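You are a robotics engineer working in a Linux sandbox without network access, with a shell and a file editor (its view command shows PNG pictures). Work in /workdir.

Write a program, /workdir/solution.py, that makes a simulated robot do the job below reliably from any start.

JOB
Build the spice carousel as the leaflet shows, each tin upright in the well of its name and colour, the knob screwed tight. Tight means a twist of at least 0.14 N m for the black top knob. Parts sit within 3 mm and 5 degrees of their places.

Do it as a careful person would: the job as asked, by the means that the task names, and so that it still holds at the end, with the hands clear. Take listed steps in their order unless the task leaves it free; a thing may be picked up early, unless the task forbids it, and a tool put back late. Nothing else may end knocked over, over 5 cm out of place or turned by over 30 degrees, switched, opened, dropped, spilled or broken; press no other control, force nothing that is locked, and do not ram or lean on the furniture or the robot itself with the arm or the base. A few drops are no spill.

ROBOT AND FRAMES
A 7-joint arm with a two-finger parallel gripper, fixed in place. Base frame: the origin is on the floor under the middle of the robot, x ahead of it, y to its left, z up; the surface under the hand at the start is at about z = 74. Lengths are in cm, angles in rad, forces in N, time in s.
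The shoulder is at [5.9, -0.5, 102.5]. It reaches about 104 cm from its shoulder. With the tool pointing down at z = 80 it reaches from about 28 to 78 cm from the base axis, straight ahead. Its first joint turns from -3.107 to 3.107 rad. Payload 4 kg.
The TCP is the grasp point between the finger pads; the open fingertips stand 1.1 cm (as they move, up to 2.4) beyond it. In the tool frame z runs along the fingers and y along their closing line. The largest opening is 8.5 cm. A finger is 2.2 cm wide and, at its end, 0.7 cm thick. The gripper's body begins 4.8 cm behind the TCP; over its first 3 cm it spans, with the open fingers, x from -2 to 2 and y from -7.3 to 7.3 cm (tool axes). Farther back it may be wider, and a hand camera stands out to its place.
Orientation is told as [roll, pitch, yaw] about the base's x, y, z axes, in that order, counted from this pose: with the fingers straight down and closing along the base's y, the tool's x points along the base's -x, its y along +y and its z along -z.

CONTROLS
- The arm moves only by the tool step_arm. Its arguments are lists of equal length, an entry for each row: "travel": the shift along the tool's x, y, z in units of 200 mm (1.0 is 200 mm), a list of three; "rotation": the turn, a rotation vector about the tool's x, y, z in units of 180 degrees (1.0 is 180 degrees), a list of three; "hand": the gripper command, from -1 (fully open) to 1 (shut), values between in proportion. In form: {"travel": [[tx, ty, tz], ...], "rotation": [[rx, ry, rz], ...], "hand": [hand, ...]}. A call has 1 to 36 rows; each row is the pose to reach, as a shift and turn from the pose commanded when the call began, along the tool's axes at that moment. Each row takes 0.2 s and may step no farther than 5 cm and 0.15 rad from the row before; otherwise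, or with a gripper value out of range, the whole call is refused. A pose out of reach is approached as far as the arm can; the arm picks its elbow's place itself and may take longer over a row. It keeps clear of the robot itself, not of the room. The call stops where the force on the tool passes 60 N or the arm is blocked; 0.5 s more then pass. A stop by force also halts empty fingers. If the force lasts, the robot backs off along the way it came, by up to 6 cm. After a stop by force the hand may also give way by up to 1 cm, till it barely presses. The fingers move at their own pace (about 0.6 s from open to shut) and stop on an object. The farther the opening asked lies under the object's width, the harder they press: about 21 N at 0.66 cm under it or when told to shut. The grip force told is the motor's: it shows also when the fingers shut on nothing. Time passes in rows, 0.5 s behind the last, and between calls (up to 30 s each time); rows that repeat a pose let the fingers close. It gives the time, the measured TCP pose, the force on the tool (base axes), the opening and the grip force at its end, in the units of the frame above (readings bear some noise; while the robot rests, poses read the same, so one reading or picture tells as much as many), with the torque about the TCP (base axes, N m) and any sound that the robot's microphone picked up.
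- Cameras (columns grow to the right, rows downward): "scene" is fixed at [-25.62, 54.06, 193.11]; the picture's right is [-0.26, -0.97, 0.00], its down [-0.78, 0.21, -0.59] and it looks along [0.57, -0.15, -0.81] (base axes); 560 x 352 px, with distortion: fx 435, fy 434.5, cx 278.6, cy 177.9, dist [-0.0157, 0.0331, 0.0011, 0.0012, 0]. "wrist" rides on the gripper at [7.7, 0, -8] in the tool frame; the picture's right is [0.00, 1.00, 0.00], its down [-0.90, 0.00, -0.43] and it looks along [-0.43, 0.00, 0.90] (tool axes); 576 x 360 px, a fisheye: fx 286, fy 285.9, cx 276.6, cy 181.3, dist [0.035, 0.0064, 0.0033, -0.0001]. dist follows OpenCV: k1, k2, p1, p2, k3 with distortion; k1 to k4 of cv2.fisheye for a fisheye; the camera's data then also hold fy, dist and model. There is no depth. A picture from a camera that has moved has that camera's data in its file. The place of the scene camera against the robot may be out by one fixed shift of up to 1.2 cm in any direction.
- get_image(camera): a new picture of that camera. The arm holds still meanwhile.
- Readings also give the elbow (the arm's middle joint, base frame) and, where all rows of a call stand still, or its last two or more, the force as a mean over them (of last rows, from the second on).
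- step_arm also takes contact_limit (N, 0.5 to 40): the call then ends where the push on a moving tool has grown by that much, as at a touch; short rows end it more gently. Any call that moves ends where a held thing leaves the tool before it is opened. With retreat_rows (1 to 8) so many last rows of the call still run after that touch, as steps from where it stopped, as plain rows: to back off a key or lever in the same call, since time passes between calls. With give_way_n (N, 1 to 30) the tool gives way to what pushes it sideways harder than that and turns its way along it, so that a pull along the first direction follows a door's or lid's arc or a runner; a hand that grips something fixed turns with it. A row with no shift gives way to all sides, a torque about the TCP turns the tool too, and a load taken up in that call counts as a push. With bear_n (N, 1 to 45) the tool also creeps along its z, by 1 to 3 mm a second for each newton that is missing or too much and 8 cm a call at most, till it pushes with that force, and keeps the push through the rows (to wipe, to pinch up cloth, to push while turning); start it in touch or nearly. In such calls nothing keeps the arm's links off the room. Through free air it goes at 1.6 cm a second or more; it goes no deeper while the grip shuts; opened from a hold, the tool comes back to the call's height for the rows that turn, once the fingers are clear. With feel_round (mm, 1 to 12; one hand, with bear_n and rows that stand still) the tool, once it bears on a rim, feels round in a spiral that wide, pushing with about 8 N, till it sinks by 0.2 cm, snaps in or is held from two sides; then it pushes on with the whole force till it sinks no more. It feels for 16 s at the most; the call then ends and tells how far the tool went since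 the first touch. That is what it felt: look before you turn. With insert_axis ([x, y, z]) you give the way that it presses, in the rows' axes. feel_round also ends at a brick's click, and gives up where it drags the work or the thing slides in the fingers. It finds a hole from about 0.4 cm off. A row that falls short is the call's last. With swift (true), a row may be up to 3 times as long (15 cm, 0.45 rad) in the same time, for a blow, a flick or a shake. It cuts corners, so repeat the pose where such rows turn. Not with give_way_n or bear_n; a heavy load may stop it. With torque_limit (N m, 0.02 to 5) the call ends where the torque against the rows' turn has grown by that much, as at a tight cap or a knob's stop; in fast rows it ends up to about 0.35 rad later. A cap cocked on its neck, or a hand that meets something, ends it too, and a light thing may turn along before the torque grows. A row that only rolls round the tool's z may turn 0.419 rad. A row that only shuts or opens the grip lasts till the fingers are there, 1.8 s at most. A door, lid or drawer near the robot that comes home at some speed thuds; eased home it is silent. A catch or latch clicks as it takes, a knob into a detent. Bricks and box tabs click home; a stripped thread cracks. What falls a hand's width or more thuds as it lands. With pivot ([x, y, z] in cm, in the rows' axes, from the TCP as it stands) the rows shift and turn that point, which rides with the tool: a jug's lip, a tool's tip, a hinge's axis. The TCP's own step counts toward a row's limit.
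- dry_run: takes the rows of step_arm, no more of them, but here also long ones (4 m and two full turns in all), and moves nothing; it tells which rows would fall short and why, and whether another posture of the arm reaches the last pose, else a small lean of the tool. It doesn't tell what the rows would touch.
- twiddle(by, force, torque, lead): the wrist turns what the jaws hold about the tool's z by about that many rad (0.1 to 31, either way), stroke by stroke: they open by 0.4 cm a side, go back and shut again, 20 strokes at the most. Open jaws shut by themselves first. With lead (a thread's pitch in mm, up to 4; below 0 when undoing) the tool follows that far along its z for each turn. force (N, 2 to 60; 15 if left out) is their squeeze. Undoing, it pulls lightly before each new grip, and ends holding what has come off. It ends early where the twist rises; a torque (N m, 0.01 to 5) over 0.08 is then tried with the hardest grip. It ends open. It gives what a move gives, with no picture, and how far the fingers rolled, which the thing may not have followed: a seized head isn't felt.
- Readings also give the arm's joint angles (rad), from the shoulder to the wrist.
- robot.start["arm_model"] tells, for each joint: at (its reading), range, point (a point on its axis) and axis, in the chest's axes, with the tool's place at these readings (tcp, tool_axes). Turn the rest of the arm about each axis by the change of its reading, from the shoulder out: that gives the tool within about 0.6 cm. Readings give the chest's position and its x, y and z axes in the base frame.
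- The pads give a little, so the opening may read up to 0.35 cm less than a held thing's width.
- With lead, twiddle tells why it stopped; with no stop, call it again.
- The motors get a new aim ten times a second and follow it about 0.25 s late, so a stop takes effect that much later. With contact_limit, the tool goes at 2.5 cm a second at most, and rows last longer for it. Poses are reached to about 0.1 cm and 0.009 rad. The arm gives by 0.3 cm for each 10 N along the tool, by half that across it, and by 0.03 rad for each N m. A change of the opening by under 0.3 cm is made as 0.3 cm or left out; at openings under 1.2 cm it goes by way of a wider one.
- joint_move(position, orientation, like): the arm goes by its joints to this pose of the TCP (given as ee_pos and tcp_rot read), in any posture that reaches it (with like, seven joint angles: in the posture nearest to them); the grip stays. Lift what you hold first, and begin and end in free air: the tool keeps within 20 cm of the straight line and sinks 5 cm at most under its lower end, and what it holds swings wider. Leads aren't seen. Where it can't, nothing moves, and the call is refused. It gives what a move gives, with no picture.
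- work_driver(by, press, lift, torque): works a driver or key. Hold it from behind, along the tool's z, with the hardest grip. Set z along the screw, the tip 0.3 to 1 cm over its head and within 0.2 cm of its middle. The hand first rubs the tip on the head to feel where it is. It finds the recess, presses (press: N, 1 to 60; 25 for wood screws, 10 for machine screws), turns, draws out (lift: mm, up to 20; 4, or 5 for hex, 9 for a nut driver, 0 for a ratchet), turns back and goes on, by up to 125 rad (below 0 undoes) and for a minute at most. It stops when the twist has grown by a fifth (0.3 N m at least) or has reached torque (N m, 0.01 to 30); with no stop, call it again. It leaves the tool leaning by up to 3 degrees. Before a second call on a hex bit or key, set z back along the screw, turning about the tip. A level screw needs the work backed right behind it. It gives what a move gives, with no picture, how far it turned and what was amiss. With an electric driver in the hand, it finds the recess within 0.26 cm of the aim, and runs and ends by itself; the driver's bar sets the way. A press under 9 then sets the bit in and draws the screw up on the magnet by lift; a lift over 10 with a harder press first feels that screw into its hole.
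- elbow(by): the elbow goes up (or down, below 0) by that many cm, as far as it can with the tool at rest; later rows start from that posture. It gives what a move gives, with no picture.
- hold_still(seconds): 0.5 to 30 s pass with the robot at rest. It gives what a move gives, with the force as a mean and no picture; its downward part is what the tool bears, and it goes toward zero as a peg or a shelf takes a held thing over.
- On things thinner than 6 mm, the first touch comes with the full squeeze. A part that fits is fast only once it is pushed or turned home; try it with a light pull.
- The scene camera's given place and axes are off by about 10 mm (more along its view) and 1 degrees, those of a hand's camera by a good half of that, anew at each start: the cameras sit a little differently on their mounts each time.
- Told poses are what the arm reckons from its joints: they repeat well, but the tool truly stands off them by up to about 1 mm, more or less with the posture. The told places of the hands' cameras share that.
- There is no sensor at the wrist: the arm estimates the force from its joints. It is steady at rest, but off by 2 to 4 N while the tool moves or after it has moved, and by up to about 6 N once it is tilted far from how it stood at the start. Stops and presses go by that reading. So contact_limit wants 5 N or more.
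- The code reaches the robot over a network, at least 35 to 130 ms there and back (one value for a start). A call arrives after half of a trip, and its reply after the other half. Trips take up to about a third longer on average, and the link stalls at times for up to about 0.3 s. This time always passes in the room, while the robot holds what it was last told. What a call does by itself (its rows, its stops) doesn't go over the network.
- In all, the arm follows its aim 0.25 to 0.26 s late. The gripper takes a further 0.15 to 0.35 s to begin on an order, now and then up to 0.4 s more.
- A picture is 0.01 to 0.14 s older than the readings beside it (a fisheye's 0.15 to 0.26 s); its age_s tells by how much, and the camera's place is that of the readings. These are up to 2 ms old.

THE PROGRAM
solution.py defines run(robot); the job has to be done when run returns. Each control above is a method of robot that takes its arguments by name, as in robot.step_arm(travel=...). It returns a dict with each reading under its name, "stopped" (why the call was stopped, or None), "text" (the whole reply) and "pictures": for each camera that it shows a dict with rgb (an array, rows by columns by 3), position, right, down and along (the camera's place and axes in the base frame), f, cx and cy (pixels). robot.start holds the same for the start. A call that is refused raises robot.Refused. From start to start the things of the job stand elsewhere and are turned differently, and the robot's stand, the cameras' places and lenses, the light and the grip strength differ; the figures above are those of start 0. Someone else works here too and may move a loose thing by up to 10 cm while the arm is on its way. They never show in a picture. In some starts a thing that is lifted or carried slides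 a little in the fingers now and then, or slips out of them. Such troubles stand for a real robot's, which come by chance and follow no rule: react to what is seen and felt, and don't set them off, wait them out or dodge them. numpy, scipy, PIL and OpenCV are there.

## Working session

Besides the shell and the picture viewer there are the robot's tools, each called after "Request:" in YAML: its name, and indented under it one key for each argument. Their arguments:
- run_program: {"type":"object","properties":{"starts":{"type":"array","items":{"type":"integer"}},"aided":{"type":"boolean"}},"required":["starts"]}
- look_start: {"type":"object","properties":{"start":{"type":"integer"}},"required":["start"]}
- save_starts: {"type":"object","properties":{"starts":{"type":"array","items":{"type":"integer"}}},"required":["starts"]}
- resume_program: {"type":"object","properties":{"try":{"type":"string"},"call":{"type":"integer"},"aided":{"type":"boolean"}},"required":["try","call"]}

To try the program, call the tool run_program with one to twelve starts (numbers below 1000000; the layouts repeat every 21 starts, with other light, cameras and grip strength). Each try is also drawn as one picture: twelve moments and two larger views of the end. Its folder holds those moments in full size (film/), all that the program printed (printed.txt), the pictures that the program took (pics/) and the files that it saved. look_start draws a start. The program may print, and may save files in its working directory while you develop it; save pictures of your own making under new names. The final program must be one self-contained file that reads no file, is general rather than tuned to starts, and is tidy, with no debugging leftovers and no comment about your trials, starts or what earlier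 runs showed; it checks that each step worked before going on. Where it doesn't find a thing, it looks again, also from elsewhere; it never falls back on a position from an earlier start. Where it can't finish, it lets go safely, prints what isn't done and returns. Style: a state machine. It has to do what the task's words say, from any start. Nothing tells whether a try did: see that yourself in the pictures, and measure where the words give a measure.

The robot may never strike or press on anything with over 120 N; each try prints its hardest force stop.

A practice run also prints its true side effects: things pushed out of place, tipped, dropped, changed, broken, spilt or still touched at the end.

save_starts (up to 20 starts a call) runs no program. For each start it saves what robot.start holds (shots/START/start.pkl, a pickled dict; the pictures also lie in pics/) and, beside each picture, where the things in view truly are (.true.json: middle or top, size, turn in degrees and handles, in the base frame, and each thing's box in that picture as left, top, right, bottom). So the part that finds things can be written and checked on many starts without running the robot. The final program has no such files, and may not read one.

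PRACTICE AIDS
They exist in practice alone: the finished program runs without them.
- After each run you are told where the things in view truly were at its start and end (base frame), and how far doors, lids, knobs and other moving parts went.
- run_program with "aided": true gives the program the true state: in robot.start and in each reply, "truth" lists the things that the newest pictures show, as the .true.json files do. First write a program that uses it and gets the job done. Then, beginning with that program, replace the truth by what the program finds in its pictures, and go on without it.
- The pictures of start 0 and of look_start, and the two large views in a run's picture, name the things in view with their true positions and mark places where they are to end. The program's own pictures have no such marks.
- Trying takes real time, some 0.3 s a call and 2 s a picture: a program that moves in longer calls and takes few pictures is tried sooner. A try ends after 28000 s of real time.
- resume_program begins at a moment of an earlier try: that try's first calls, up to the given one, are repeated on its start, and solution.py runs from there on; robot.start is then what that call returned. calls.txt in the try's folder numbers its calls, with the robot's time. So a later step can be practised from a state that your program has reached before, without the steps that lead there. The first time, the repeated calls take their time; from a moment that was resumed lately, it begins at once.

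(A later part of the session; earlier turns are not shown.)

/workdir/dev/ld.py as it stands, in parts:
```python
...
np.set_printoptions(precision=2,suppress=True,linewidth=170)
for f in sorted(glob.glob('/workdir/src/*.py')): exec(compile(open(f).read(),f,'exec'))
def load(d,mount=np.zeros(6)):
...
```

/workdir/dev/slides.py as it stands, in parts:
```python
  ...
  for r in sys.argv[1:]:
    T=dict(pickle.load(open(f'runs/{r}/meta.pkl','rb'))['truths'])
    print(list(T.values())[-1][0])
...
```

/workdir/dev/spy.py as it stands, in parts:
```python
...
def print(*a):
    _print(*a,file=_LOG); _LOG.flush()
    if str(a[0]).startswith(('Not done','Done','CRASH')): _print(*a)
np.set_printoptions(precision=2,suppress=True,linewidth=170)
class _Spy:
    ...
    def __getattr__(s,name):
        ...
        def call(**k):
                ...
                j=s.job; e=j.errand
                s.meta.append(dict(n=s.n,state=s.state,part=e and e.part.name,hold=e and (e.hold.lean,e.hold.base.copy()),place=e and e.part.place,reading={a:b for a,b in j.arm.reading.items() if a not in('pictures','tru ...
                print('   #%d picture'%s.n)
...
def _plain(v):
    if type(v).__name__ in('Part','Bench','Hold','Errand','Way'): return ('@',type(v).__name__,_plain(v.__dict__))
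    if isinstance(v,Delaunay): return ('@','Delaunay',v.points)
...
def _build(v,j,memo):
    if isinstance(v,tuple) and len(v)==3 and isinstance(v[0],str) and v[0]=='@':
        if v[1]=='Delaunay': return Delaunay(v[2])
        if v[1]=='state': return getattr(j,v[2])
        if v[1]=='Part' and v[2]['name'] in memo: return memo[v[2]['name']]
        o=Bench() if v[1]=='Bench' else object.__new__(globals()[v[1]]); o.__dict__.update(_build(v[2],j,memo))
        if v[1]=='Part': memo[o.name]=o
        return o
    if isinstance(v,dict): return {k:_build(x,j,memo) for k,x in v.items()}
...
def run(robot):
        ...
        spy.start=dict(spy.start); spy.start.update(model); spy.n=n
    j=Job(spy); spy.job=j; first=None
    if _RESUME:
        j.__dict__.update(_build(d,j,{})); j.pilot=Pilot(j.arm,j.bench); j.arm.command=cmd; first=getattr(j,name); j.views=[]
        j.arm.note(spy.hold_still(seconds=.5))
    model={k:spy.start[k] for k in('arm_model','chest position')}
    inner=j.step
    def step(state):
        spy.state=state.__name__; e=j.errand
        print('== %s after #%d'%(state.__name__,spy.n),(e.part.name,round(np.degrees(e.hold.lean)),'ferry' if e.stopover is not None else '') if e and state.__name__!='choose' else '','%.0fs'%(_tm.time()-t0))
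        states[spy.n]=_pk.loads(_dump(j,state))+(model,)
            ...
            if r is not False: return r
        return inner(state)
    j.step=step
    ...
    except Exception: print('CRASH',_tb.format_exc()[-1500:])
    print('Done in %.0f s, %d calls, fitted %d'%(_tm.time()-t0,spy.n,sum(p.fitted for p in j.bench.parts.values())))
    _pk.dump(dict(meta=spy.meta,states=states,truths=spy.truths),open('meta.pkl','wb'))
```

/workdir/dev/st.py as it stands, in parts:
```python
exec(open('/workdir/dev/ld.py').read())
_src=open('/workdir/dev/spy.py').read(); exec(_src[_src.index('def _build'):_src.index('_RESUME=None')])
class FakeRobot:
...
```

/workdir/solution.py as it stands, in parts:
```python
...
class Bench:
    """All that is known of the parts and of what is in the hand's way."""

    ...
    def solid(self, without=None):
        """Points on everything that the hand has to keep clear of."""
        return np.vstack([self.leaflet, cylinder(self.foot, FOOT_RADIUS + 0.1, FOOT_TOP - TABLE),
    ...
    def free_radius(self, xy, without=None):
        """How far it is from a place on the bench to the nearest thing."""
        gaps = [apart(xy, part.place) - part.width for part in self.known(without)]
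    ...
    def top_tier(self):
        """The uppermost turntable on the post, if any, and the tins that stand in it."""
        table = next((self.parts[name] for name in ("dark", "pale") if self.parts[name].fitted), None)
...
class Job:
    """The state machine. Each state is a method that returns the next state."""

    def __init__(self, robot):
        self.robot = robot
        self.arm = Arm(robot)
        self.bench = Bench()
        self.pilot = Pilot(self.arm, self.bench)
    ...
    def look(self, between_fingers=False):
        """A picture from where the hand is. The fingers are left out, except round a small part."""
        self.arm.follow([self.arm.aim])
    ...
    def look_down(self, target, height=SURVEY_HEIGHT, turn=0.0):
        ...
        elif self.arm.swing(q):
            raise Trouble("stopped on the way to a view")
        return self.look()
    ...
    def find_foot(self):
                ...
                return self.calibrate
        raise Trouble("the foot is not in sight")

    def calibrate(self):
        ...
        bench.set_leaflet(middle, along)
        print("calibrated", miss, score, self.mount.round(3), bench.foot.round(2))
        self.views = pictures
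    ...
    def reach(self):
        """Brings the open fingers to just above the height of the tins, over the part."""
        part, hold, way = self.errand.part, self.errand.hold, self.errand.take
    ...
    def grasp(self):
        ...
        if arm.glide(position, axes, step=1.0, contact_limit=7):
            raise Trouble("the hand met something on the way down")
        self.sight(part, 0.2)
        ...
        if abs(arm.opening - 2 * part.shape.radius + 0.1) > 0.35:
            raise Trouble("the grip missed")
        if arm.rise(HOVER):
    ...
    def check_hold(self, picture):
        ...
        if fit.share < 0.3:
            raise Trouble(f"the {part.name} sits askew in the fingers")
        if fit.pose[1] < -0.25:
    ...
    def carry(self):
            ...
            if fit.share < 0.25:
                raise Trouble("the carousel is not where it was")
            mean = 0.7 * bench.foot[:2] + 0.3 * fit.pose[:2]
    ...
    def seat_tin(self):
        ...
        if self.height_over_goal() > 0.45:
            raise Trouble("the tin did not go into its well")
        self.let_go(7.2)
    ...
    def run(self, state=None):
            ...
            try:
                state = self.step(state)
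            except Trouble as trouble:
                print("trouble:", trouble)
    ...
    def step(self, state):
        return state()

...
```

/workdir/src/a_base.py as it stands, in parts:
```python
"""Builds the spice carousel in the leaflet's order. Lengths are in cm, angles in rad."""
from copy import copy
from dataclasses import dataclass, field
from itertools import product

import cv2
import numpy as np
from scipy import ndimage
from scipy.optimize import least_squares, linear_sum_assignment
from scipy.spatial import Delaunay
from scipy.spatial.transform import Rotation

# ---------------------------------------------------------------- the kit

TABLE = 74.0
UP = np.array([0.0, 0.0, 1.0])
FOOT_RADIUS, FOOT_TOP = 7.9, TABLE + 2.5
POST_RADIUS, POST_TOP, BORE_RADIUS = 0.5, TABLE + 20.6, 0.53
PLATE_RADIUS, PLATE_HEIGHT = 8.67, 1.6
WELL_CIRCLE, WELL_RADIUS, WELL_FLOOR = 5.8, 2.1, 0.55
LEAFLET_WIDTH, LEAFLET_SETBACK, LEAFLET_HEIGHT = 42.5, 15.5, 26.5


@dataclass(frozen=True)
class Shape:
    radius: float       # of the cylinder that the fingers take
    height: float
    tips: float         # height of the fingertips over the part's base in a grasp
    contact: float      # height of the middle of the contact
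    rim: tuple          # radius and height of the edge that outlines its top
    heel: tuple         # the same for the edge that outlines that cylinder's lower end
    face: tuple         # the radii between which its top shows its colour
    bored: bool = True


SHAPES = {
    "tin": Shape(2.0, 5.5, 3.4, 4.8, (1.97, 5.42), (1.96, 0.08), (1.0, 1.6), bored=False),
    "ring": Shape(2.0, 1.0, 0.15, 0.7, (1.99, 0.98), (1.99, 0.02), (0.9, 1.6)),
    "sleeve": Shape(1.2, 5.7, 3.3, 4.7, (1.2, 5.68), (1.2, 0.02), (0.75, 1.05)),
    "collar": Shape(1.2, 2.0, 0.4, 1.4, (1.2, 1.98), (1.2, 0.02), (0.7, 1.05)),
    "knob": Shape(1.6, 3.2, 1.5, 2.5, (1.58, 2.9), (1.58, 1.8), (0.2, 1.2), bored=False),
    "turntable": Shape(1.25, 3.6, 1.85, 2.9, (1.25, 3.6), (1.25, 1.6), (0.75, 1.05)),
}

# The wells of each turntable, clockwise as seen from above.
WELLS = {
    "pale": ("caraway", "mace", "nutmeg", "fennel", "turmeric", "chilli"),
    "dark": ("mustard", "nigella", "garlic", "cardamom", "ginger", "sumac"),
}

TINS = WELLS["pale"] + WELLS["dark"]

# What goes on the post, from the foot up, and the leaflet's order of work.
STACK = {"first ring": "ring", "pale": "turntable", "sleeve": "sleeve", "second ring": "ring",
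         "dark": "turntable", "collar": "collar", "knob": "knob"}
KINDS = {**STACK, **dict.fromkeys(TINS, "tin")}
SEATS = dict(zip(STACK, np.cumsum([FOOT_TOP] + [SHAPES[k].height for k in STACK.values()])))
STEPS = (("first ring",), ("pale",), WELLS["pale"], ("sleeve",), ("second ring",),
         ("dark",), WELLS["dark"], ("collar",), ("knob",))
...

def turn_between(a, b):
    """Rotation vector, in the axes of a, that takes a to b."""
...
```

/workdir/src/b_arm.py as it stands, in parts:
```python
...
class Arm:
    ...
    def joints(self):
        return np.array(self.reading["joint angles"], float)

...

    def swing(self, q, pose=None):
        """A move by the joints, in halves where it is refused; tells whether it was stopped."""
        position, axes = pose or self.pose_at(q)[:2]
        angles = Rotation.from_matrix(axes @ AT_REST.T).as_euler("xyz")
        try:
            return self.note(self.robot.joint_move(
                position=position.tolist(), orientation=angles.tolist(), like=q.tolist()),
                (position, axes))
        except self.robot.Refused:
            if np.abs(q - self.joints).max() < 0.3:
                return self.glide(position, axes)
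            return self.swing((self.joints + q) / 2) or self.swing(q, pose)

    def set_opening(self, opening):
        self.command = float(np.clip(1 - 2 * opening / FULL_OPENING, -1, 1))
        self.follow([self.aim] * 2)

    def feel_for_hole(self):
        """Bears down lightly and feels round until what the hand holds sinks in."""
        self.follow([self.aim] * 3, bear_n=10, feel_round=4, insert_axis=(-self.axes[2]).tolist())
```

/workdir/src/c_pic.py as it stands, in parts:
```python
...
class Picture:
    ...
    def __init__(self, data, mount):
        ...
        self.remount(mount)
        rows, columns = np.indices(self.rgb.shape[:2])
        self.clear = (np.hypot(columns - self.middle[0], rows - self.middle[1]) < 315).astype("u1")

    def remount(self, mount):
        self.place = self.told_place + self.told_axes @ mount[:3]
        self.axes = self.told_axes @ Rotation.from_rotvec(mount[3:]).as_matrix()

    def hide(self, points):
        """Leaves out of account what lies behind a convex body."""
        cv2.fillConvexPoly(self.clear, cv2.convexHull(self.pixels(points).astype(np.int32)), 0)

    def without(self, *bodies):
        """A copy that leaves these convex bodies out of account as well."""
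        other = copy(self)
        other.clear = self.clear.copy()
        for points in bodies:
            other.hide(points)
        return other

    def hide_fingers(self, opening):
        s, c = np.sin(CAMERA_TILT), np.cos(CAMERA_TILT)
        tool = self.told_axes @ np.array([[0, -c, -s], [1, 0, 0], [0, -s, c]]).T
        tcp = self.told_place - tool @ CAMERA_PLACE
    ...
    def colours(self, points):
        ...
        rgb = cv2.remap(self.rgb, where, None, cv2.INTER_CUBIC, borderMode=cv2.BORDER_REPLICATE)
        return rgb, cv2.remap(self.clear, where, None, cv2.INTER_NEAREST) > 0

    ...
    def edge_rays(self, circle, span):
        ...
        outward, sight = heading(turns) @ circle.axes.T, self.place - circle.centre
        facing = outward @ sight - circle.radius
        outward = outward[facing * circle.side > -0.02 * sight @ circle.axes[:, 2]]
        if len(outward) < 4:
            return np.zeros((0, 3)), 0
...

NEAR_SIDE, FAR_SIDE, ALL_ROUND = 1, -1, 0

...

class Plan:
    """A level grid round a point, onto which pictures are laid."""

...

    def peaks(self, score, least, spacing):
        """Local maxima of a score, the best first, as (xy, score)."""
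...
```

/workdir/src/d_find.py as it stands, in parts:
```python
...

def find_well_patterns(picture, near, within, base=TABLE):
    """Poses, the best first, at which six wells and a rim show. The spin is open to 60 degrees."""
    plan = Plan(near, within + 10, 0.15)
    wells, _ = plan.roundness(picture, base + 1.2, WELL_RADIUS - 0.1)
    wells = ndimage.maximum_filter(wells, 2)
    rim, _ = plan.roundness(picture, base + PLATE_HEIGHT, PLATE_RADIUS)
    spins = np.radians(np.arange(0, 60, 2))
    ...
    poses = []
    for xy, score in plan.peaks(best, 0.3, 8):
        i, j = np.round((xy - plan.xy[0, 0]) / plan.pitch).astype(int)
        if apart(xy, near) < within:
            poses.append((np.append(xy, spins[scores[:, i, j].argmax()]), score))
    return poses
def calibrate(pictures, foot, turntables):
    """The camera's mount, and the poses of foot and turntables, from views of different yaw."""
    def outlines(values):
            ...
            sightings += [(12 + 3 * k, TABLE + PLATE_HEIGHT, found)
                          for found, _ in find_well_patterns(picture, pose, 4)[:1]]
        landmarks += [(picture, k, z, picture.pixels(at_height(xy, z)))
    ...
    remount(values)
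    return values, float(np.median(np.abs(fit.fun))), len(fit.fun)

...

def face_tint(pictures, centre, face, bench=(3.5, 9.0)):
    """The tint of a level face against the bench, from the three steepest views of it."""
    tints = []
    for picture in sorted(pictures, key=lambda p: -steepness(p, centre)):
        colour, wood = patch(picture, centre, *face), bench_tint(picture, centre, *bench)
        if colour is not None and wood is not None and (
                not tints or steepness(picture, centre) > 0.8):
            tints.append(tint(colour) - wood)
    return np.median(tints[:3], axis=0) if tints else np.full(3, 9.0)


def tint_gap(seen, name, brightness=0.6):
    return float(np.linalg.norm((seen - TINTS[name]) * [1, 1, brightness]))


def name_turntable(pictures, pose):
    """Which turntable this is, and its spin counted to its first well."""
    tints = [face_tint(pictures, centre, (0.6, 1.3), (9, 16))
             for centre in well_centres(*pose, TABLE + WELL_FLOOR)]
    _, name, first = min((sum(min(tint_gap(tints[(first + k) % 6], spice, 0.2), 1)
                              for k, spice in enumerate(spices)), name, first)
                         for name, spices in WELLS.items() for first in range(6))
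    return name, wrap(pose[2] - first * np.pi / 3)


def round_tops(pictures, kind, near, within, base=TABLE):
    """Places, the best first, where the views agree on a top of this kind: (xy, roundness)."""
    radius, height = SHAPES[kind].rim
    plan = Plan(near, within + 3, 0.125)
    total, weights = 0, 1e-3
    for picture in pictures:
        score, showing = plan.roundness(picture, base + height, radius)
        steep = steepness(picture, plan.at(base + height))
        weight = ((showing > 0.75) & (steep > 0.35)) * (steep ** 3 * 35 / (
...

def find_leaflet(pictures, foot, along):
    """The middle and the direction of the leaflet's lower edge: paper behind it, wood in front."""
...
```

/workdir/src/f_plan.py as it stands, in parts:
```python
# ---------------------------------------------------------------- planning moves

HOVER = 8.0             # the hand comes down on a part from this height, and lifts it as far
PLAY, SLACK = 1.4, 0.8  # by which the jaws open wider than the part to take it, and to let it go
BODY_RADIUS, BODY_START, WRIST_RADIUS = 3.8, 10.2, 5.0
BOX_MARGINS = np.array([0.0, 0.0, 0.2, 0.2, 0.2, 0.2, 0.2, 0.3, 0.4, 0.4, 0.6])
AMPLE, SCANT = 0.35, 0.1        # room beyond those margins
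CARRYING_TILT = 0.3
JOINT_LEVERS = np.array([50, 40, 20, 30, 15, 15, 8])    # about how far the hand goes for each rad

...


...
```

```bash
cd /workdir
python3 - <<'E'
import re
p='/workdir/src/a_base.py'; s=open(p).read()
a=s.index('"""Builds'); b=s.index('# The wells of each')
s='''"""Builds the spice carousel in the leaflet's order. Lengths are in cm, angles in rad."""
from collections import Counter
from copy import copy
from dataclasses import dataclass, field, replace
from itertools import product

import cv2
import numpy as np
from scipy import ndimage
from scipy.optimize import least_squares, linear_sum_assignment
from scipy.spatial import Delaunay
from scipy.spatial.transform import Rotation

# ---------------------------------------------------------------- the kit

TABLE = 74.0
UP = np.array([0.0, 0.0, 1.0])
FOOT_RADIUS, FOOT_TOP = 7.9, TABLE + 2.5
POST_RADIUS, POST_TOP, BORE_RADIUS = 0.5, TABLE + 20.6, 0.53
PLATE_RADIUS, PLATE_HEIGHT = 8.69, 1.65
WELL_CIRCLE, WELL_RADIUS, WELL_FLOOR = 5.8, 2.03, 0.5
LEAFLET_WIDTH, LEAFLET_SETBACK, LEAFLET_HEIGHT = 42.5, 15.5, 26.5
THREAD_PITCH, THREAD_LENGTH = 0.15, 0.9
TIGHT = 0.3     # N m: well over the 0.14 asked for, since the wrist only estimates the twist

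# Which part of a circle shows as a clean edge from above.
NEAR_SIDE, FAR_SIDE, ALL_ROUND = 1, -1, 0


@dataclass(frozen=True)
class Shape:
    radius: float       # of the cylinder that the fingers take
    height: float
    tips: float         # height of the fingertips over the part's base in a grasp
    contact: float      # height of the middle of the contact
    face: tuple         # the radii between which its top shows its colour
    edges: tuple        # radius, height and side of each circular edge; the first outlines the top


def tube(radius, height):
    return ((radius, height - 0.02, FAR_SIDE), (radius, 0.02, NEAR_SIDE),
            (BORE_RADIUS, height, ALL_ROUND))


SHAPES = {
    "tin": Shape(2.0, 5.5, 3.4, 4.8, (1.0, 1.6), ((1.97, 5.42, FAR_SIDE), (1.96, 0.08, NEAR_SIDE))),
    "ring": Shape(2.0, 1.0, 0.15, 0.7, (0.9, 1.6), tube(1.99, 1.0)),
    "sleeve": Shape(1.2, 5.7, 3.3, 4.7, (0.75, 1.05), tube(1.2, 5.7)),
    "knob": Shape(1.7, 3.2, 1.5, 2.5, (0.2, 1.1), ((1.68, 2.77, ALL_ROUND), (1.29, 3.2, ALL_ROUND))),
    "collar": Shape(1.2, 2.0, 0.4, 1.4, (0.7, 1.05), tube(1.2, 2.0)),
    "turntable": Shape(1.25, 3.6, 1.85, 2.9, (0.75, 1.05), ((PLATE_RADIUS, PLATE_HEIGHT, FAR_SIDE),)),
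}

'''+s[b:]
s=s.replace('''STEPS = (("first''','''SEATS["knob"] = POST_TOP - THREAD_LENGTH
STEPS = (("first''')
open(p,'w').write(s)

p='/workdir/src/b_arm.py'; s=open(p).read()
s=s.replace('''        """Bears down lightly and feels round until what the hand holds sinks in."""
        self.follow([self.aim] * 3, bear_n=10, feel_round=4, insert_axis=(-self.axes[2]).tolist())''',
'''        """Bears down lightly and feels round until what the hand holds sinks in."""
        self.follow([self.aim] * 3, bear_n=8, feel_round=5, insert_axis=(-self.axes[2]).tolist())

    def roll(self, angle):
        """Turns the hand about its own axis; over 0 is the way that tightens a screw."""
        position, axes = self.aim
        return self.glide(position, axes @ about_z(angle))''')
open(p,'w').write(s)

p='/workdir/src/c_pic.py'; s=open(p).read()
a=s.index("        rows, columns = np.indices"); b=s.index("    def hide_fingers")
s=s[:a]+'''        rows, columns = np.indices(self.rgb.shape[:2])
        in_lens = np.hypot(columns - self.middle[0], rows - self.middle[1]) < 315
        self.veil = np.where(in_lens, 0, np.inf).astype(np.float32)    # what lies lower is hidden

    def remount(self, mount):
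        self.place = self.told_place + self.told_axes @ mount[:3]
        self.axes = self.told_axes @ Rotation.from_rotvec(mount[3:]).as_matrix()

    def hide(self, points):
        """Leaves out of account what lies behind a convex body, but not its own top."""
        hull = cv2.convexHull(self.pixels(points).astype(np.int32))
        shadow = cv2.fillConvexPoly(np.zeros_like(self.veil), hull, points[:, 2].max() - 0.6)
        self.veil = np.maximum(self.veil, shadow)

    def without(self, bodies):
        """A copy in which these bodies hide what is behind them as well."""
        other = copy(self)
        for points in bodies:
            other.hide(points)
        return other

'''+s[b:]
s=s.replace('''        return rgb, cv2.remap(self.clear, where, None, cv2.INTER_NEAREST) > 0''',
'''        veil = cv2.remap(self.veil, where, None, cv2.INTER_NEAREST, borderValue=np.inf)
        return rgb, points[..., 2] > veil''')
s=s.replace('''        facing = outward @ sight - circle.radius
        outward = outward[facing * circle.side > -0.02 * sight @ circle.axes[:, 2]]
''','''        over = sight @ circle.axes[:, 2]
        outward = outward[circle.side * (outward @ sight - circle.radius) / over > -0.02]
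''')
a=s.index("NEAR_SIDE, FAR_SIDE, ALL_ROUND = 1"); b=s.index("@dataclass\nclass Fit")
s=s[:a]+'''@dataclass
class Circle:
    centre: np.ndarray
    radius: float
    side: int
    axes: np.ndarray = field(default_factory=lambda: np.eye(3))


def well_centres(x, y, spin, z):
    return np.array([x, y, z]) + WELL_CIRCLE * heading(spin - np.arange(6) * np.pi / 3)


def foot_outline(pose):
    return [Circle(at_height(pose, FOOT_TOP), FOOT_RADIUS, FAR_SIDE)]


def part_outline(kind, base, axes=np.eye(3)):
    """The edges of a part. A turntable's first well lies along the first of the axes."""
    def circle(radius, height, side, offset=np.zeros(3)):
        return Circle(base + axes @ (offset + height * UP), radius, side, axes)

    wells = well_centres(0, 0, 0, 0) if kind == "turntable" else ()
    return ([circle(*edge) for edge in SHAPES[kind].edges]
            + [circle(WELL_RADIUS, PLATE_HEIGHT, NEAR_SIDE, well) for well in wells]
            + [circle(WELL_RADIUS - 0.06, WELL_FLOOR, FAR_SIDE, well) for well in wells])


def turntable_outline(pose, base=TABLE):
    return part_outline("turntable", at_height(pose, base), about_z(pose[2]))


'''+s[b:]
s=s.replace('''class Plan:
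    """A level grid''','''def starts_round(pose, slack):
    """A pose of x, y and a turn, and four others beside it."""
    return [pose, *(pose + slack * heading(np.arange(4) * np.pi / 2))]


def steepness(picture, point):
    sight = picture.place - point
    return sight[..., 2] / np.linalg.norm(sight, axis=-1)


def steepest(pictures, point, count):
    return sorted(pictures, key=lambda picture: -steepness(picture, point))[:count]


class Plan:
    """A level grid''')
s=s.replace('''    def peaks(self, score''','''    def agreed(self, pictures, z, rate):
        """The mean of a rating over several views, in which near and steep ones count most."""
        total, weights = 0, 0.02
        for picture in pictures:
            score, showing = rate(picture)
            steep = steepness(picture, self.at(z))
            weight = ((showing > 0.75) & (steep > 0.35)) * (
                steep ** 3 * 35 / (picture.place[2] - z)) ** 2
            total, weights = total + weight * score / np.maximum(showing, 0.75), weights + weight
        return total / weights

    def peaks(self, score''')
open(p,'w').write(s)
E
grep -n "hide\b\|hide(" src/*.py
```

```text
src/c_pic.py:42:    def hide(self, points):
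src/c_pic.py:49:        """A copy in which these bodies hide what is behind them as well."""
src/c_pic.py:52:            other.hide(points)
src/c_pic.py:63:                self.hide(tcp + points @ tool.T)
src/g_job.py:177:        picture.hide(cylinder(hold.part_pose(arm.position, arm.axes)[0], part.width + 0.15,
```

```bash
cd /workdir && sed -n 18,75p runs/017_start3/log.txt | cut -c1-260; python3 - <<'E'
import pickle
T=pickle.load(open('/workdir/runs/017_start3/meta.pkl','rb'))['truths']
last=None
for n,t in T:
    f=[(x['centre'],x['yaw']) for x in t if 'foot' in x['name']]
    if f and f!=last: print(n,f); last=f
E
```

```text
   #22 picture
   #23 joint_move  t55 [ 54.04 -20.55 103.86] F [ 0.4  0.1 -0.4] gap 8.53 
   #25 picture
   #26 joint_move  t58 [ 38.23  -5.71 103.82] F [ 0.3 -1.  -0.9] gap 8.53 
   #28 picture
   #29 joint_move  t61 [ 32.26   9.83 105.09] F [ 2.7 -0.8  0.5] gap 8.53 
   #31 picture
   #32 joint_move  t65 [ 18.49  26.7  105.09] F [ 2.3 -0.5  0.7] gap 8.53 
   #34 picture
   #35 joint_move  t68 [  5.2   38.41 103.79] F [1.6 1.5 0.3] gap 8.53 
   #37 picture
   #38 joint_move  t71 [ 23.21  54.29 103.85] F [0.5 0.7 0.2] gap 8.53 
   #40 picture
   #41 joint_move  t74 [ 31.92  34.68 103.88] F [-0.7  2.   0.5] gap 8.53 
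   #43 picture
missing []
== choose after #43  75s
== reach after #43 ('first ring', 55, '') 76s
   #45 joint_move  t99 [82.22 -1.64 84.34] F [-3.2 -0.5 -0.9] gap 5.4 
   #48 picture
  sight first ring [0.11 0.1  0.  ] 81 81
== grasp after #48 ('first ring', 55, '') 90s
   #50 step_arm {'contact_limit': 7} t106 [82.4  -1.51 76.33] F [-2.2 -1.7 -0.5] gap 5.4 
   #52 picture
  sight first ring [-0.01 -0.02 -0.  ] 68 81
== carry after #54 ('first ring', 55, '') 98s
   #55 joint_move  t118 [43.19 19.06 98.98] F [1.7 0.4 1.4] gap 3.92 
   #57 picture
  hold first ring [-0.09 -0.31] 42 81
  carousel [0. 0. 0.] 0 0
== thread after #58 ('first ring', 55, '') 111s
   #59 step_arm {'contact_limit': 6} t124 [43.17 19.07 95.46] F [0.8 4.  2.4] gap 3.92 
   #60 step_arm {'contact_limit': 10} t131 [43.14 19.07 78.89] F [0.8 4.2 4.6] gap 3.92 
  seated first ring -0.28
== confirm after #62 ('first ring', 55, '') 124s
   #64 picture
  confirm first ring [ 0.05  0.07 -0.  ] 72 89
== choose after #64  125s
== reach after #64 ('pale', 50, '') 126s
   #66 joint_move  t146 [35.01 44.   86.23] F [-0.6  0.4  1.8] gap 3.92 
   #69 picture
  sight pale [-0.    0.05 -0.01] 117 183
== grasp after #69 ('pale', 50, '') 133s
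   #71 step_arm {'contact_limit': 7} t153 [34.97 44.07 78.22] F [-0.9  0.3  2. ] gap 3.92 
   #73 picture
  sight pale [0.   0.03 0.  ] 131 212
== carry after #75 ('pale', 50, '') 140s
   #76 joint_move  t158 [35.09 43.96 89.15] F [-1.6  0.8 -3.5] gap 2.59 
   #77 joint_move  t164 [ 42.28  20.07 100.83] F [-0.8 -0.8 -3.6] gap 2.59 
   #79 picture
  hold pale [-0.04  0.05] 129 235
  carousel [0. 0. 0.] 0 0
== thread after #80 ('pale', 50, '') 150s
   #81 step_arm {'contact_limit': 6} t170 [42.29 20.07 97.01] F [-1.8 -1.9 -2.2] gap 2.59 
   #82 step_arm {'contact_limit': 10} t177 [42.3  20.08 81.74] F [-2.7 -0.8  3.6] gap 2.59 
  seated pale -0.01
== confirm after #84 ('pale', 50, '') 169s
   #86 picture
1 [([43.3, 19.8, 84.3], -40.0)]
88 [([43.3, 19.4, 84.3], -42.0)]
```

```bash
cd /workdir && sed -n 75,92p runs/017_start3/log.txt | cut -c1-260; python3 - <<'E'
import pickle
T=pickle.load(open('/workdir/runs/017_start3/meta.pkl','rb'))['truths']
for n,t in T:
    if 74<n<92: print(n,[(x['name'][:8],x['centre'],x['yaw']) for x in t if 'foot' in x['name'] or 'pale' in x['name']])
E
sed -n 80,92p runs/017_start3/calls.txt
```

```text
   #86 picture
  confirm pale [ 0.14 -0.08 -0.01] 118 158
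== choose after #86  170s
== reach after #86 ('caraway', 0, '') 171s
   #88 joint_move  t193 [55.82  7.49 87.73] F [1.1 2.3 0.1] gap 5.48 
   #91 picture
  sight caraway [ 0.09  0.07 -0.  ] 46 49
== grasp after #91 ('caraway', 0, '') 181s
   #93 step_arm {'contact_limit': 7} t198 [55.92  7.6  79.71] F [-0.2  1.   1.4] gap 5.43 
   #95 picture
  sight caraway [-0.01 -0.03  0.  ] 45 49
== carry after #97 ('caraway', 0, '') 189s
   #98 joint_move  t205 [ 55.91   7.52 102.65] F [ 1.4  1.2 -1.3] gap 3.92 
   #99 joint_move  t207 [ 42.21  25.48 102.6 ] F [1.1 0.7 0.2] gap 3.92 
   #100 joint_move  t209 [42.32 25.54 90.89] F [1.  1.1 0.9] gap 3.92 
   #102 picture
  hold caraway [-0.04  0.  ] 29 49
  carousel [-0.   -0.47 -0.1 ] 131 186
75 [('carousel', [43.3, 19.8, 84.3], -40.0), ('pale woo', [35.7, 44.8, 83.8], -43.0)]
76 [('carousel', [43.3, 19.8, 84.3], -40.0), ('pale woo', [35.8, 44.8, 86.7], -43.0)]
77 [('carousel', [43.3, 19.8, 84.3], -40.0), ('pale woo', [43.3, 19.7, 98.4], -109.0)]
78 [('carousel', [43.3, 19.8, 84.3], -40.0), ('pale woo', [43.3, 19.7, 98.4], -109.0)]
79 [('carousel', [43.3, 19.8, 84.3], -40.0), ('pale woo', [43.3, 19.7, 98.4], -109.0)]
80 [('carousel', [43.3, 19.8, 84.3], -40.0), ('pale woo', [43.3, 19.7, 97.9], -109.0)]
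81 [('carousel', [43.3, 19.8, 84.3], -40.0), ('pale woo', [43.3, 19.7, 94.6], -109.0)]
82 [('carousel', [43.3, 19.8, 84.3], -40.0), ('pale woo', [43.3, 19.8, 79.3], -109.0)]
83 [('carousel', [43.3, 19.8, 84.3], -40.0), ('pale woo', [43.3, 19.8, 79.3], -109.0)]
84 [('carousel', [43.3, 19.8, 84.3], -40.0), ('pale woo', [43.3, 19.8, 79.3], -109.0)]
85 [('carousel', [43.3, 19.8, 84.3], -40.0), ('pale woo', [43.3, 19.8, 79.3], -109.0)]
86 [('carousel', [43.3, 19.8, 84.3], -40.0), ('pale woo', [43.3, 19.8, 79.3], -109.0)]
87 [('carousel', [43.3, 19.8, 84.3], -40.0), ('pale woo', [43.3, 19.8, 79.3], -109.0)]
88 [('carousel', [43.3, 19.4, 84.3], -42.0), ('pale woo', [43.3, 19.4, 79.3], -115.0)]
89 [('carousel', [43.3, 19.4, 84.3], -42.0), ('pale woo', [43.3, 19.4, 79.3], -115.0)]
90 [('carousel', [43.3, 19.4, 84.3], -42.0), ('pale woo', [43.3, 19.4, 79.3], -115.0)]
91 [('carousel', [43.3, 19.4, 84.3], -42.0), ('pale woo', [43.3, 19.4, 79.3], -115.0)]
80 166.3 s step_arm
81 169.6 s step_arm
82 176.7 s step_arm
83 178.3 s step_arm
84 181.7 s step_arm
85 182.6 s step_arm
86 182.7 s get_image
87 184.5 s step_arm
88 192.6 s joint_move
89 194.2 s step_arm
90 195.1 s step_arm
91 195.2 s get_image
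92 196.3 s step_arm
```

```bash
cd /workdir && mkdir -p /tmp/old && cat > /tmp/t6.py <<'E'
src=open('/tmp/dev_old/ld.py').read().replace('/workdir/src/','/tmp/src_old/'); exec(src)
exec(open('/tmp/dev_old/st.py').read().split('\n',1)[1])
r='017_start3'; M=pickle.load(open(f'runs/{r}/meta.pkl','rb'))
j=state(r,86); print(M['states'][86][1]); a=j.arm; q0=a.joints; q1=j.errand.take.above
ms={m['n']:m for m in M['meta']}
print(q0,q1,ms[91]['reading']['joint angles'])
pts=j.bench.solid(); post=cylinder(j.bench.foot,.5,20.6)
print(j.pilot.route(q0,q1,5.4))
for s in np.linspace(0,1,26):
    q=q0+(q1-q0)*s; p,ax,_=a.pose_at(q); print(round(s,2),p,ax[:,2],round(j.pilot.room(q,5.4,pts),2),round(j.pilot.room(q,5.4,post),2))
E
python3 /tmp/t6.py; ls runs/017_start3/film
```

```text
reach
[ 1.07  0.22 -0.03  2.18 -1.99 -0.98  0.93] [ 0.15  0.62  0.    1.56 -0.    0.96  0.65] [0.15, 0.691, 0.007, 1.606, -0.007, 0.841, 0.663]
[array([ 0.15,  0.62,  0.  ,  1.56, -0.  ,  0.96,  0.65])]
0.0 [ 42.48  19.95 100.54] [ 0.73 -0.23 -0.64] 3.0 3.0
0.04 [ 44.7   22.41 100.8 ] [ 0.76 -0.16 -0.63] 3.0 3.0
0.08 [ 46.75  24.76 101.11] [ 0.78 -0.08 -0.62] 3.0 3.0
0.12 [ 48.64  26.98 101.43] [ 0.79 -0.01 -0.61] 3.0 3.0
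0.16 [ 50.35  29.04 101.73] [ 0.79  0.05 -0.6 ] 3.0 3.0
0.2 [ 51.88  30.93 101.98] [ 0.79  0.12 -0.6 ] 3.0 3.0
0.24 [ 53.23  32.62 102.15] [ 0.79  0.18 -0.59] 3.0 3.0
0.28 [ 54.41  34.09 102.21] [ 0.77  0.23 -0.59] 3.0 3.0
0.32 [ 55.43  35.32 102.13] [ 0.76  0.29 -0.59] 3.0 3.0
0.36 [ 56.29  36.3  101.92] [ 0.73  0.33 -0.6 ] 3.0 3.0
0.4 [ 57.01  36.99 101.55] [ 0.7   0.37 -0.61] 3.0 3.0
0.44 [ 57.59  37.38 101.01] [ 0.67  0.4  -0.62] 3.0 3.0
0.48 [ 58.06  37.46 100.32] [ 0.64  0.43 -0.64] 3.0 3.0
0.52 [58.42 37.21 99.48] [ 0.6   0.45 -0.67] 3.0 3.0
0.56 [58.68 36.6  98.51] [ 0.56  0.46 -0.7 ] 3.0 3.0
0.6 [58.85 35.65 97.42] [ 0.51  0.46 -0.73] 3.0 3.0
0.64 [58.93 34.32 96.24] [ 0.47  0.45 -0.76] 3.0 3.0
0.68 [58.94 32.64 95.01] [ 0.42  0.43 -0.8 ] 3.0 3.0
0.72 [58.87 30.58 93.75] [ 0.37  0.4  -0.84] 3.0 3.0
0.76 [58.71 28.18 92.52] [ 0.32  0.37 -0.87] 3.0 3.0
0.8 [58.47 25.43 91.34] [ 0.27  0.32 -0.91] 3.0 3.0
0.84 [58.14 22.36 90.26] [ 0.22  0.27 -0.94] 3.0 3.0
0.88 [57.72 18.99 89.32] [ 0.17  0.21 -0.96] 3.0 3.0
0.92 [57.19 15.36 88.55] [ 0.11  0.14 -0.98] 3.0 3.0
0.96 [56.54 11.51 88.  ] [ 0.06  0.07 -1.  ] 3.0 3.0
1.0 [55.78  7.48 87.7 ] [-0. -0. -1.] 3.0 3.0
00_0s.png
01_43s.png
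02_68s.png
03_131s.png
04_164s.png
05_214s.png
06_268s.png
07_334s.png
08_415s.png
09_580s.png
10_716s.png
11_842s.png
```

```bash
cd /workdir && cat > /tmp/t7.py <<'E'
src=open('/tmp/dev_old/ld.py').read().replace('/workdir/src/','/tmp/src_old/'); exec(src)
exec(open('/tmp/dev_old/st.py').read().split('\n',1)[1])
R=[]
for r in ('017_start3','017_start4'):
  M=pickle.load(open(f'runs/{r}/meta.pkl','rb')); j=state(r,86 if r[-1]=='3' else 449); a=j.arm
  calls={int(l.split()[0]):(float(l.split()[1]),l.split()[3]) for l in open(f'runs/{r}/calls.txt') if l[0].isdigit()}
  ms=M['meta']
  for m0,m1 in zip(ms,ms[1:]):
    js=[n for n in range(m0['n']+1,m1['n']) if calls[n][1]=='joint_move']
    if len(js)==1 and m1['state'] in('survey','calibrate','reach'):
        n=js[0]; q0,q1=(np.array(m['reading']['joint angles']) for m in(m0,m1))
        P=np.array([a.pose_at(q0+(q1-q0)*s)[0] for s in np.linspace(0,1,21)])
        R.append((np.abs(q1-q0).max(),calls[n][0]-calls[n-1][0],off_segment(P,P[0],P[-1]).max(),min(P[0,2],P[-1,2])-P[:,2].min(),np.linalg.norm(np.diff(P,axis=0),axis=1).sum(),np.abs(q1-q0).argmax()+1,n,m1['state']=='reach'))
for x in sorted(R): print(np.array(x))
E
python3 /tmp/t7.py; grep -h REFUSED runs/01[4-7]*/log.txt | cut -c1-260 | sort | uniq -c
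```

```text
[ 0.21  1.5   0.84  0.   19.79  1.   20.    0.  ]
[ 0.21  1.3   0.65  0.   16.98  6.   17.    0.  ]
[ 0.3   1.6   1.13  0.   19.02  4.   26.    0.  ]
[ 0.32  3.7   1.27  0.   19.54  4.   17.    0.  ]
[ 0.34  1.9   1.37  0.   18.09  1.   35.    0.  ]
[ 0.41  1.9   1.44  0.   21.59  4.   41.    0.  ]
[ 0.41  2.    1.21  0.   21.46  4.   38.    0.  ]
[ 0.47  1.8   1.05  0.   18.16  1.   29.    0.  ]
[ 0.47  2.1   1.34  0.   20.5   1.   32.    0.  ]
[ 0.49  2.1   1.55  0.   21.89  4.   26.    0.  ]
[ 0.51  2.1   1.28  0.   16.94  1.   29.    0.  ]
[ 0.52  2.2   1.83  0.   24.15  4.   38.    0.  ]
[  0.6    2.4    1.48   0.    17.72   2.   195.     1.  ]
[ 0.6   3.1   1.83  0.   24.28  4.   23.    0.  ]
[ 0.62  3.8   1.43  0.   21.05  4.   14.    0.  ]
[ 0.67  2.5   1.6   0.   22.24  4.   20.    0.  ]
[  0.71   2.7    4.88   0.    48.14   1.   134.     1.  ]
[  0.71   2.8    6.02   0.    51.61   1.   364.     1.  ]
[ 0.72  2.7   2.16  0.   22.47  1.   32.    0.  ]
[  0.73   2.8    4.44   0.    40.67   1.   111.     1.  ]
[ 0.73  2.6   1.54  0.   21.73  4.   23.    0.  ]
[  0.73   2.9    5.46   0.    48.14   2.   350.     1.  ]
[  0.76   2.7    4.66   0.    40.52   1.   327.     1.  ]
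[  0.83   2.9    4.43   0.    45.87   2.   263.     1.  ]
[ 0.86  2.9   1.87  0.   24.95  4.   35.    0.  ]
[  0.88   3.1    1.93   0.    17.82   4.   297.     1.  ]
[  0.91   3.3    5.72   0.    46.75   1.   306.     1.  ]
[  0.92   3.3    7.69   0.    60.     1.   319.     1.  ]
[  0.93   3.     4.83   0.    38.75   4.   112.     1.  ]
[  1.06   3.3    6.29   0.    46.3    4.   385.     1.  ]
[  1.15   3.9    3.72   0.    30.76   4.   284.     1.  ]
[  1.16   4.1    3.34   0.    33.96   7.   157.     1.  ]
[  1.16   4.2    1.92   0.    27.69   7.   395.     1.  ]
[  1.22   4.3    3.48   0.    41.46   7.   407.     1.  ]
[ 1.26  4.5  13.    0.   72.37  6.   45.    1.  ]
[  1.94   6.4    3.62   0.    44.07   7.   156.     1.  ]
[ 1.98  8.1  22.69  0.   57.77  5.   88.    1.  ]
[ 2.09  7.7  23.81  0.   86.79  6.   89.    1.  ]
[ 2.19  7.2   1.76  0.    8.71  7.   11.    0.  ]
[ 2.2   7.2   5.2   0.   35.71  7.    5.    0.  ]
[ 2.24  7.4  13.54  0.   43.34  5.   66.    1.  ]
[  2.27   7.4    0.95   0.     3.75   7.   482.     1.  ]
[ 2.3   7.5   1.4   0.   21.11  7.    8.    0.  ]
[ 2.31  7.4   0.64  0.    9.71  7.   14.    0.  ]
[  2.5    7.7    1.62   0.    25.91   7.   224.     1.  ]
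[ 4.42 13.4   0.28  0.04 11.66  7.    8.    0.  ]
[ 4.59 14.    0.3   0.17 11.22  7.   11.    0.  ]
      1    #180 REFUSED joint_move it found no way there; nothing moved
      1    #181 REFUSED joint_move it found no way there; nothing moved
      1    #182 REFUSED joint_move it found no way there; nothing moved
      1    #183 REFUSED joint_move it found no way there; nothing moved
      1    #184 REFUSED joint_move it found no way there; nothing moved
      2    #58 REFUSED joint_move it found no way there; nothing moved
      1    #76 REFUSED joint_move it found no way there; nothing moved
```

```bash
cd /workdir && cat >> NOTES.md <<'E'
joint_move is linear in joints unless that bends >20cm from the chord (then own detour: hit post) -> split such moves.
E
python3 - <<'E'
p='/workdir/src/a_base.py'; s=open(p).read()
s=s.replace('''def turn_between(a, b):''','''def off_segment(points, start, end):
    span = end - start
    share = np.clip((points - start) @ span / (span @ span + 1e-9), 0, 1)
    return np.linalg.norm(points - start - share[:, None] * span, axis=1)


def turn_between(a, b):''')
open(p,'w').write(s)

p='/workdir/src/b_arm.py'; s=open(p).read()
a=s.index("    def swing("); b=s.index("    def set_opening")
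s=s[:a]+'''    def swing(self, q, pose=None):
        """A move by the joints; tells whether it was stopped. The robot would choose its own way
        where this one bends far, so such a move goes in halves, as does one that is refused."""
        position, axes = pose or self.pose_at(q)[:2]
        angles = Rotation.from_matrix(axes @ AT_REST.T).as_euler("xyz")
        path = np.array([self.pose_at(via)[0] for via in np.linspace(self.joints, q, 9)])
        sag = min(path[0, 2], path[-1, 2]) - path[:, 2].min()
        if off_segment(path, path[0], path[-1]).max() < 12 and sag < 3:
            try:
                return self.note(self.robot.joint_move(
                    position=position.tolist(), orientation=angles.tolist(), like=q.tolist()),
                    (position, axes))
            except self.robot.Refused:
                if np.abs(q - self.joints).max() < 0.3:
                    return self.glide(position, axes)
        return self.swing((self.joints + q) / 2) or self.swing(q, pose)

'''+s[b:]
open(p,'w').write(s)

p='/workdir/src/d_find.py'; s=open(p).read()
s=s.replace('''def find_well_patterns(picture, near, within, base=TABLE):
    """Poses, the best first, at which six wells and a rim show. The spin is open to 60 degrees."""
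    plan = Plan(near, within + 10, 0.15)
    wells, _ = plan.roundness(picture, base + 1.2, WELL_RADIUS - 0.1)
    wells = ndimage.maximum_filter(wells, 2)
''','''def find_well_patterns(picture, near, within, base=TABLE, filled=False):
    """Poses, the best first, at which six wells and a rim show. The spin is open to 60 degrees."""
    plan = Plan(near, within + 10, 0.15)
    heights = [1.2] + [WELL_FLOOR + SHAPES["tin"].height] * filled
    wells = np.max([plan.roundness(picture, base + z, WELL_RADIUS)[0] for z in heights], axis=0)
    wells = ndimage.maximum_filter(wells, 2)
''')
s=s.replace('''            poses.append((np.append(xy, spins[scores[:, i, j].argmax()]), score))''','''            poses.append(np.append(xy, spins[scores[:, i, j].argmax()]))''')
s=s.replace('''    for xy, score in plan.peaks(best, 0.3, 8):''','''    for xy, _ in plan.peaks(best, 0.3, 8):''')
s=s.replace("for found, _ in find_well_patterns(picture, pose, 4)[:1]]","for found in find_well_patterns(picture, pose, 4)[:1]]")
a=s.index("def steepness"); b=s.index("def find_leaflet")
s=s[:a]+'''def face_tint(pictures, centre, face, bench=(3.5, 9.0)):
    """The tint of a level face against the bench, from the three steepest views of it."""
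    tints = []
    for picture in steepest(pictures, centre, 6):
        colour, wood = patch(picture, centre, *face), bench_tint(picture, centre, *bench)
        if colour is not None and wood is not None and (
                not tints or steepness(picture, centre) > 0.8):
            tints.append(tint(colour) - wood)
    return np.median(tints[:3], axis=0) if tints else np.full(3, 9.0)


def tint_gap(seen, name, brightness=0.6):
    return float(np.linalg.norm((seen - TINTS[name]) * [1, 1, brightness]))


def match_wells(pictures, pose, name, base=TABLE):
    """How ill a turntable's colours suit this name, and its spin counted to its first well.
    A well shows its colour on its floor or on the lid of its tin."""
    tints = [[face_tint(pictures, centre + z * UP, (0.6, 1.3), (9, 16)) for z in (0, 5.5)]
             for centre in well_centres(*pose, base + WELL_FLOOR)]
    gap, first = min((np.mean([min(1, *(tint_gap(seen, spice, 0.2) for seen in tints[first + k - 6]))
                               for k, spice in enumerate(WELLS[name])]), first) for first in range(6))
    return gap, wrap(pose[2] - first * np.pi / 3)


def round_edges(pictures, centre, radius, within):
    """Places round a point, at its height, where the views agree on a circle: (xy, roundness)."""
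    plan = Plan(centre, within + radius + 1, 0.125)
    score = plan.agreed(pictures, centre[2], lambda view: plan.roundness(view, centre[2], radius))
    return [peak for peak in plan.peaks(score, 0.35, 1.5) if apart(peak[0], centre) < within]


'''+s[b:]
s=s.replace("    return values, float(np.median(np.abs(fit.fun))), len(fit.fun)","    return values, np.median(np.abs(fit.fun))")
s=s.replace('''    """The camera's mount, and the poses of foot and turntables, from views of different yaw."""''','''    """The camera's mount, the foot's place, four corrections of radii and the turntables' poses,
    from views of different yaw; also by how many pixels these miss the edges."""''')
open(p,'w').write(s)
E
cat > src/e_bench.py <<'E'

# ---------------------------------------------------------------- what stands where

BENCH_REACH = 66.0      # how far from the foot parts are looked for


def cylinder(radius, height):
    """Points all over the top and the side of a cylinder that stands on the origin."""
    rings = ([(radius, z) for z in np.linspace(0, height, int(height / 1.5) + 2)]
             + [(r, height) for r in np.arange(radius - 1.2, 0, -1.2)])
    return np.vstack([z * UP + r * heading(np.linspace(0, 2 * np.pi, int(8 + 8 * r)))
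                      for r, z in rings])


@dataclass(eq=False)
class Part:
    name: str
    place: np.ndarray = None    # the middle of its base; None while that is not known
    axes: np.ndarray = field(default_factory=lambda: np.eye(3))     # z runs from base to top
    fitted: bool = False

    @property
    def kind(self):
        return KINDS[self.name]

    @property
    def shape(self):
        return SHAPES[self.kind]

    @property
    def width(self):
        return PLATE_RADIUS if self.kind == "turntable" else self.shape.radius

    @property
    def spin(self):
        return bearing(self.axes[:, 0])

    @property
    def upright(self):
        return self.axes[2, 2] > 0.99

    @property
    def middle(self):
        return self.place + self.axes[:, 2] * self.shape.height / 2

    @property
    def lowest(self):
        axis = self.axes[:, 2]
        return self.middle[2] - self.width * np.hypot(*axis[:2]) - self.shape.height * abs(axis[2]) / 2

    def moved(self, shift):
        """A copy, shifted by x and y and turned about the vertical."""
        return replace(self, place=self.place + at_height(shift, 0), axes=about_z(shift[2]) @ self.axes)

    def outline(self):
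        return part_outline(self.kind, self.place, self.axes)

    def bodies(self, margin=0.0):
        """Points on the cylinders that make up the part."""
        sizes = [(self.shape.radius, self.shape.height)]
        sizes += [(PLATE_RADIUS, PLATE_HEIGHT)] * (self.kind == "turntable")
        return [self.place + cylinder(radius + margin, height) @ self.axes.T for radius, height in sizes]

    def distance(self, points):
        """How far points lie outside the cylinder that holds the whole part."""
        local = (points - self.middle) @ self.axes
        return np.hypot(np.maximum(np.hypot(local[..., 0], local[..., 1]) - self.width, 0),
                        np.maximum(np.abs(local[..., 2]) - self.shape.height / 2, 0))


class Bench:
    """All that is known of the parts and of what is in the hand's way."""

    def __init__(self):
        self.parts = {name: Part(name) for name in KINDS}
        self.foot = None
        self.along = None       # the bench's long direction, from the pale turntable to the dark
        self.leaflet = np.zeros((0, 3))
        self.spread = None      # the area over which the parts lay at first

    def known(self, without=None):
        """The parts whose places are known, but for the one of this name."""
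        return [part for part in self.parts.values() if part.place is not None and part.name != without]

    def set_leaflet(self, middle, along):
        self.along = along
        across, rise = (g.ravel() for g in np.meshgrid(np.linspace(-0.5, 0.5, 30),
                                                       np.linspace(0, 1, 20)))
        face = np.stack([across * (LEAFLET_WIDTH + 1), rise * LEAFLET_SETBACK - 0.5,
                         rise * LEAFLET_HEIGHT], -1)
        sides = [face[np.abs(across) == 0.5] * [1, 1, share] for share in np.linspace(0, 0.9, 10)]
        self.leaflet = np.vstack([face, *sides]) @ about_z(along).T + at_height(middle, TABLE)

    def bodies(self, without=None):
        return [self.foot + cylinder(FOOT_RADIUS + 0.1, FOOT_TOP - TABLE),
                *(body for part in self.known(without) for body in part.bodies())]

    def solid(self, without=None):
        """Points on everything that the hand has to keep clear of."""
        post = self.foot + cylinder(POST_RADIUS, POST_TOP - TABLE)
        return np.vstack([self.leaflet, post, *self.bodies(without)])

    def free_radius(self, xy, without=None):
        """How far it is from a place on the bench to the nearest thing."""
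        gaps = [part.distance(at_height(xy, part.middle[2])) for part in self.known(without)]
        low = self.leaflet[self.leaflet[:, 2] < TABLE + 8]
        return min(apart(xy, self.foot) - FOOT_RADIUS, *gaps, np.hypot(*(low[:, :2] - xy[:2]).T).min())

    # ---- the carousel

    def goal(self, part):
        """The part as it is to end."""
        place = at_height(self.foot, SEATS.get(part.name, 0))
        for name, spices in WELLS.items():
            if part.name in spices:
                wells = well_centres(*self.foot[:2], self.parts[name].spin, SEATS[name] + WELL_FLOOR)
                place = wells[spices.index(part.name)]
        return replace(part, place=place, axes=np.eye(3), fitted=True)

    def top_tier(self):
        """The uppermost turntable on the post, if any, and the tins that stand in it."""
        table = next((self.parts[name] for name in ("dark", "pale") if self.parts[name].fitted), None)
        return table, [self.parts[name] for name in (WELLS[table.name] if table else ())
                       if self.parts[name].fitted]

    def carousel_pose(self):
        """The place of the post, and the spin of the top tier."""
        table, _ = self.top_tier()
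        return np.array([*self.foot[:2], table.spin if table else 0.0])

    def move_carousel(self, pose):
        self.foot = at_height(pose, TABLE)
        table, _ = self.top_tier()
        if table:
            table.axes = about_z(pose[2])
        for part in self.parts.values():
            if part.fitted:
                part.place = self.goal(part).place

    def fit_carousel(self, pictures):
        """Fits the carousel's pose to the edges of the foot, or of the top tier and its tins."""
        table, tins = self.top_tier()
        pose = self.carousel_pose()
        if table is None:
            return best_fit(pictures, foot_outline, starts_round(pose, 0.5))

        def outline(trial):
            wells = dict(zip(WELLS[table.name], well_centres(*trial, table.place[2] + WELL_FLOOR)))
            return (turntable_outline(trial, table.place[2])
                    + [part_outline("tin", wells[tin.name])[0] for tin in tins])

        fitted = [body for part in self.known() if part.fitted and part.place[2] > table.place[2]
                  for body in part.bodies(0.2)]
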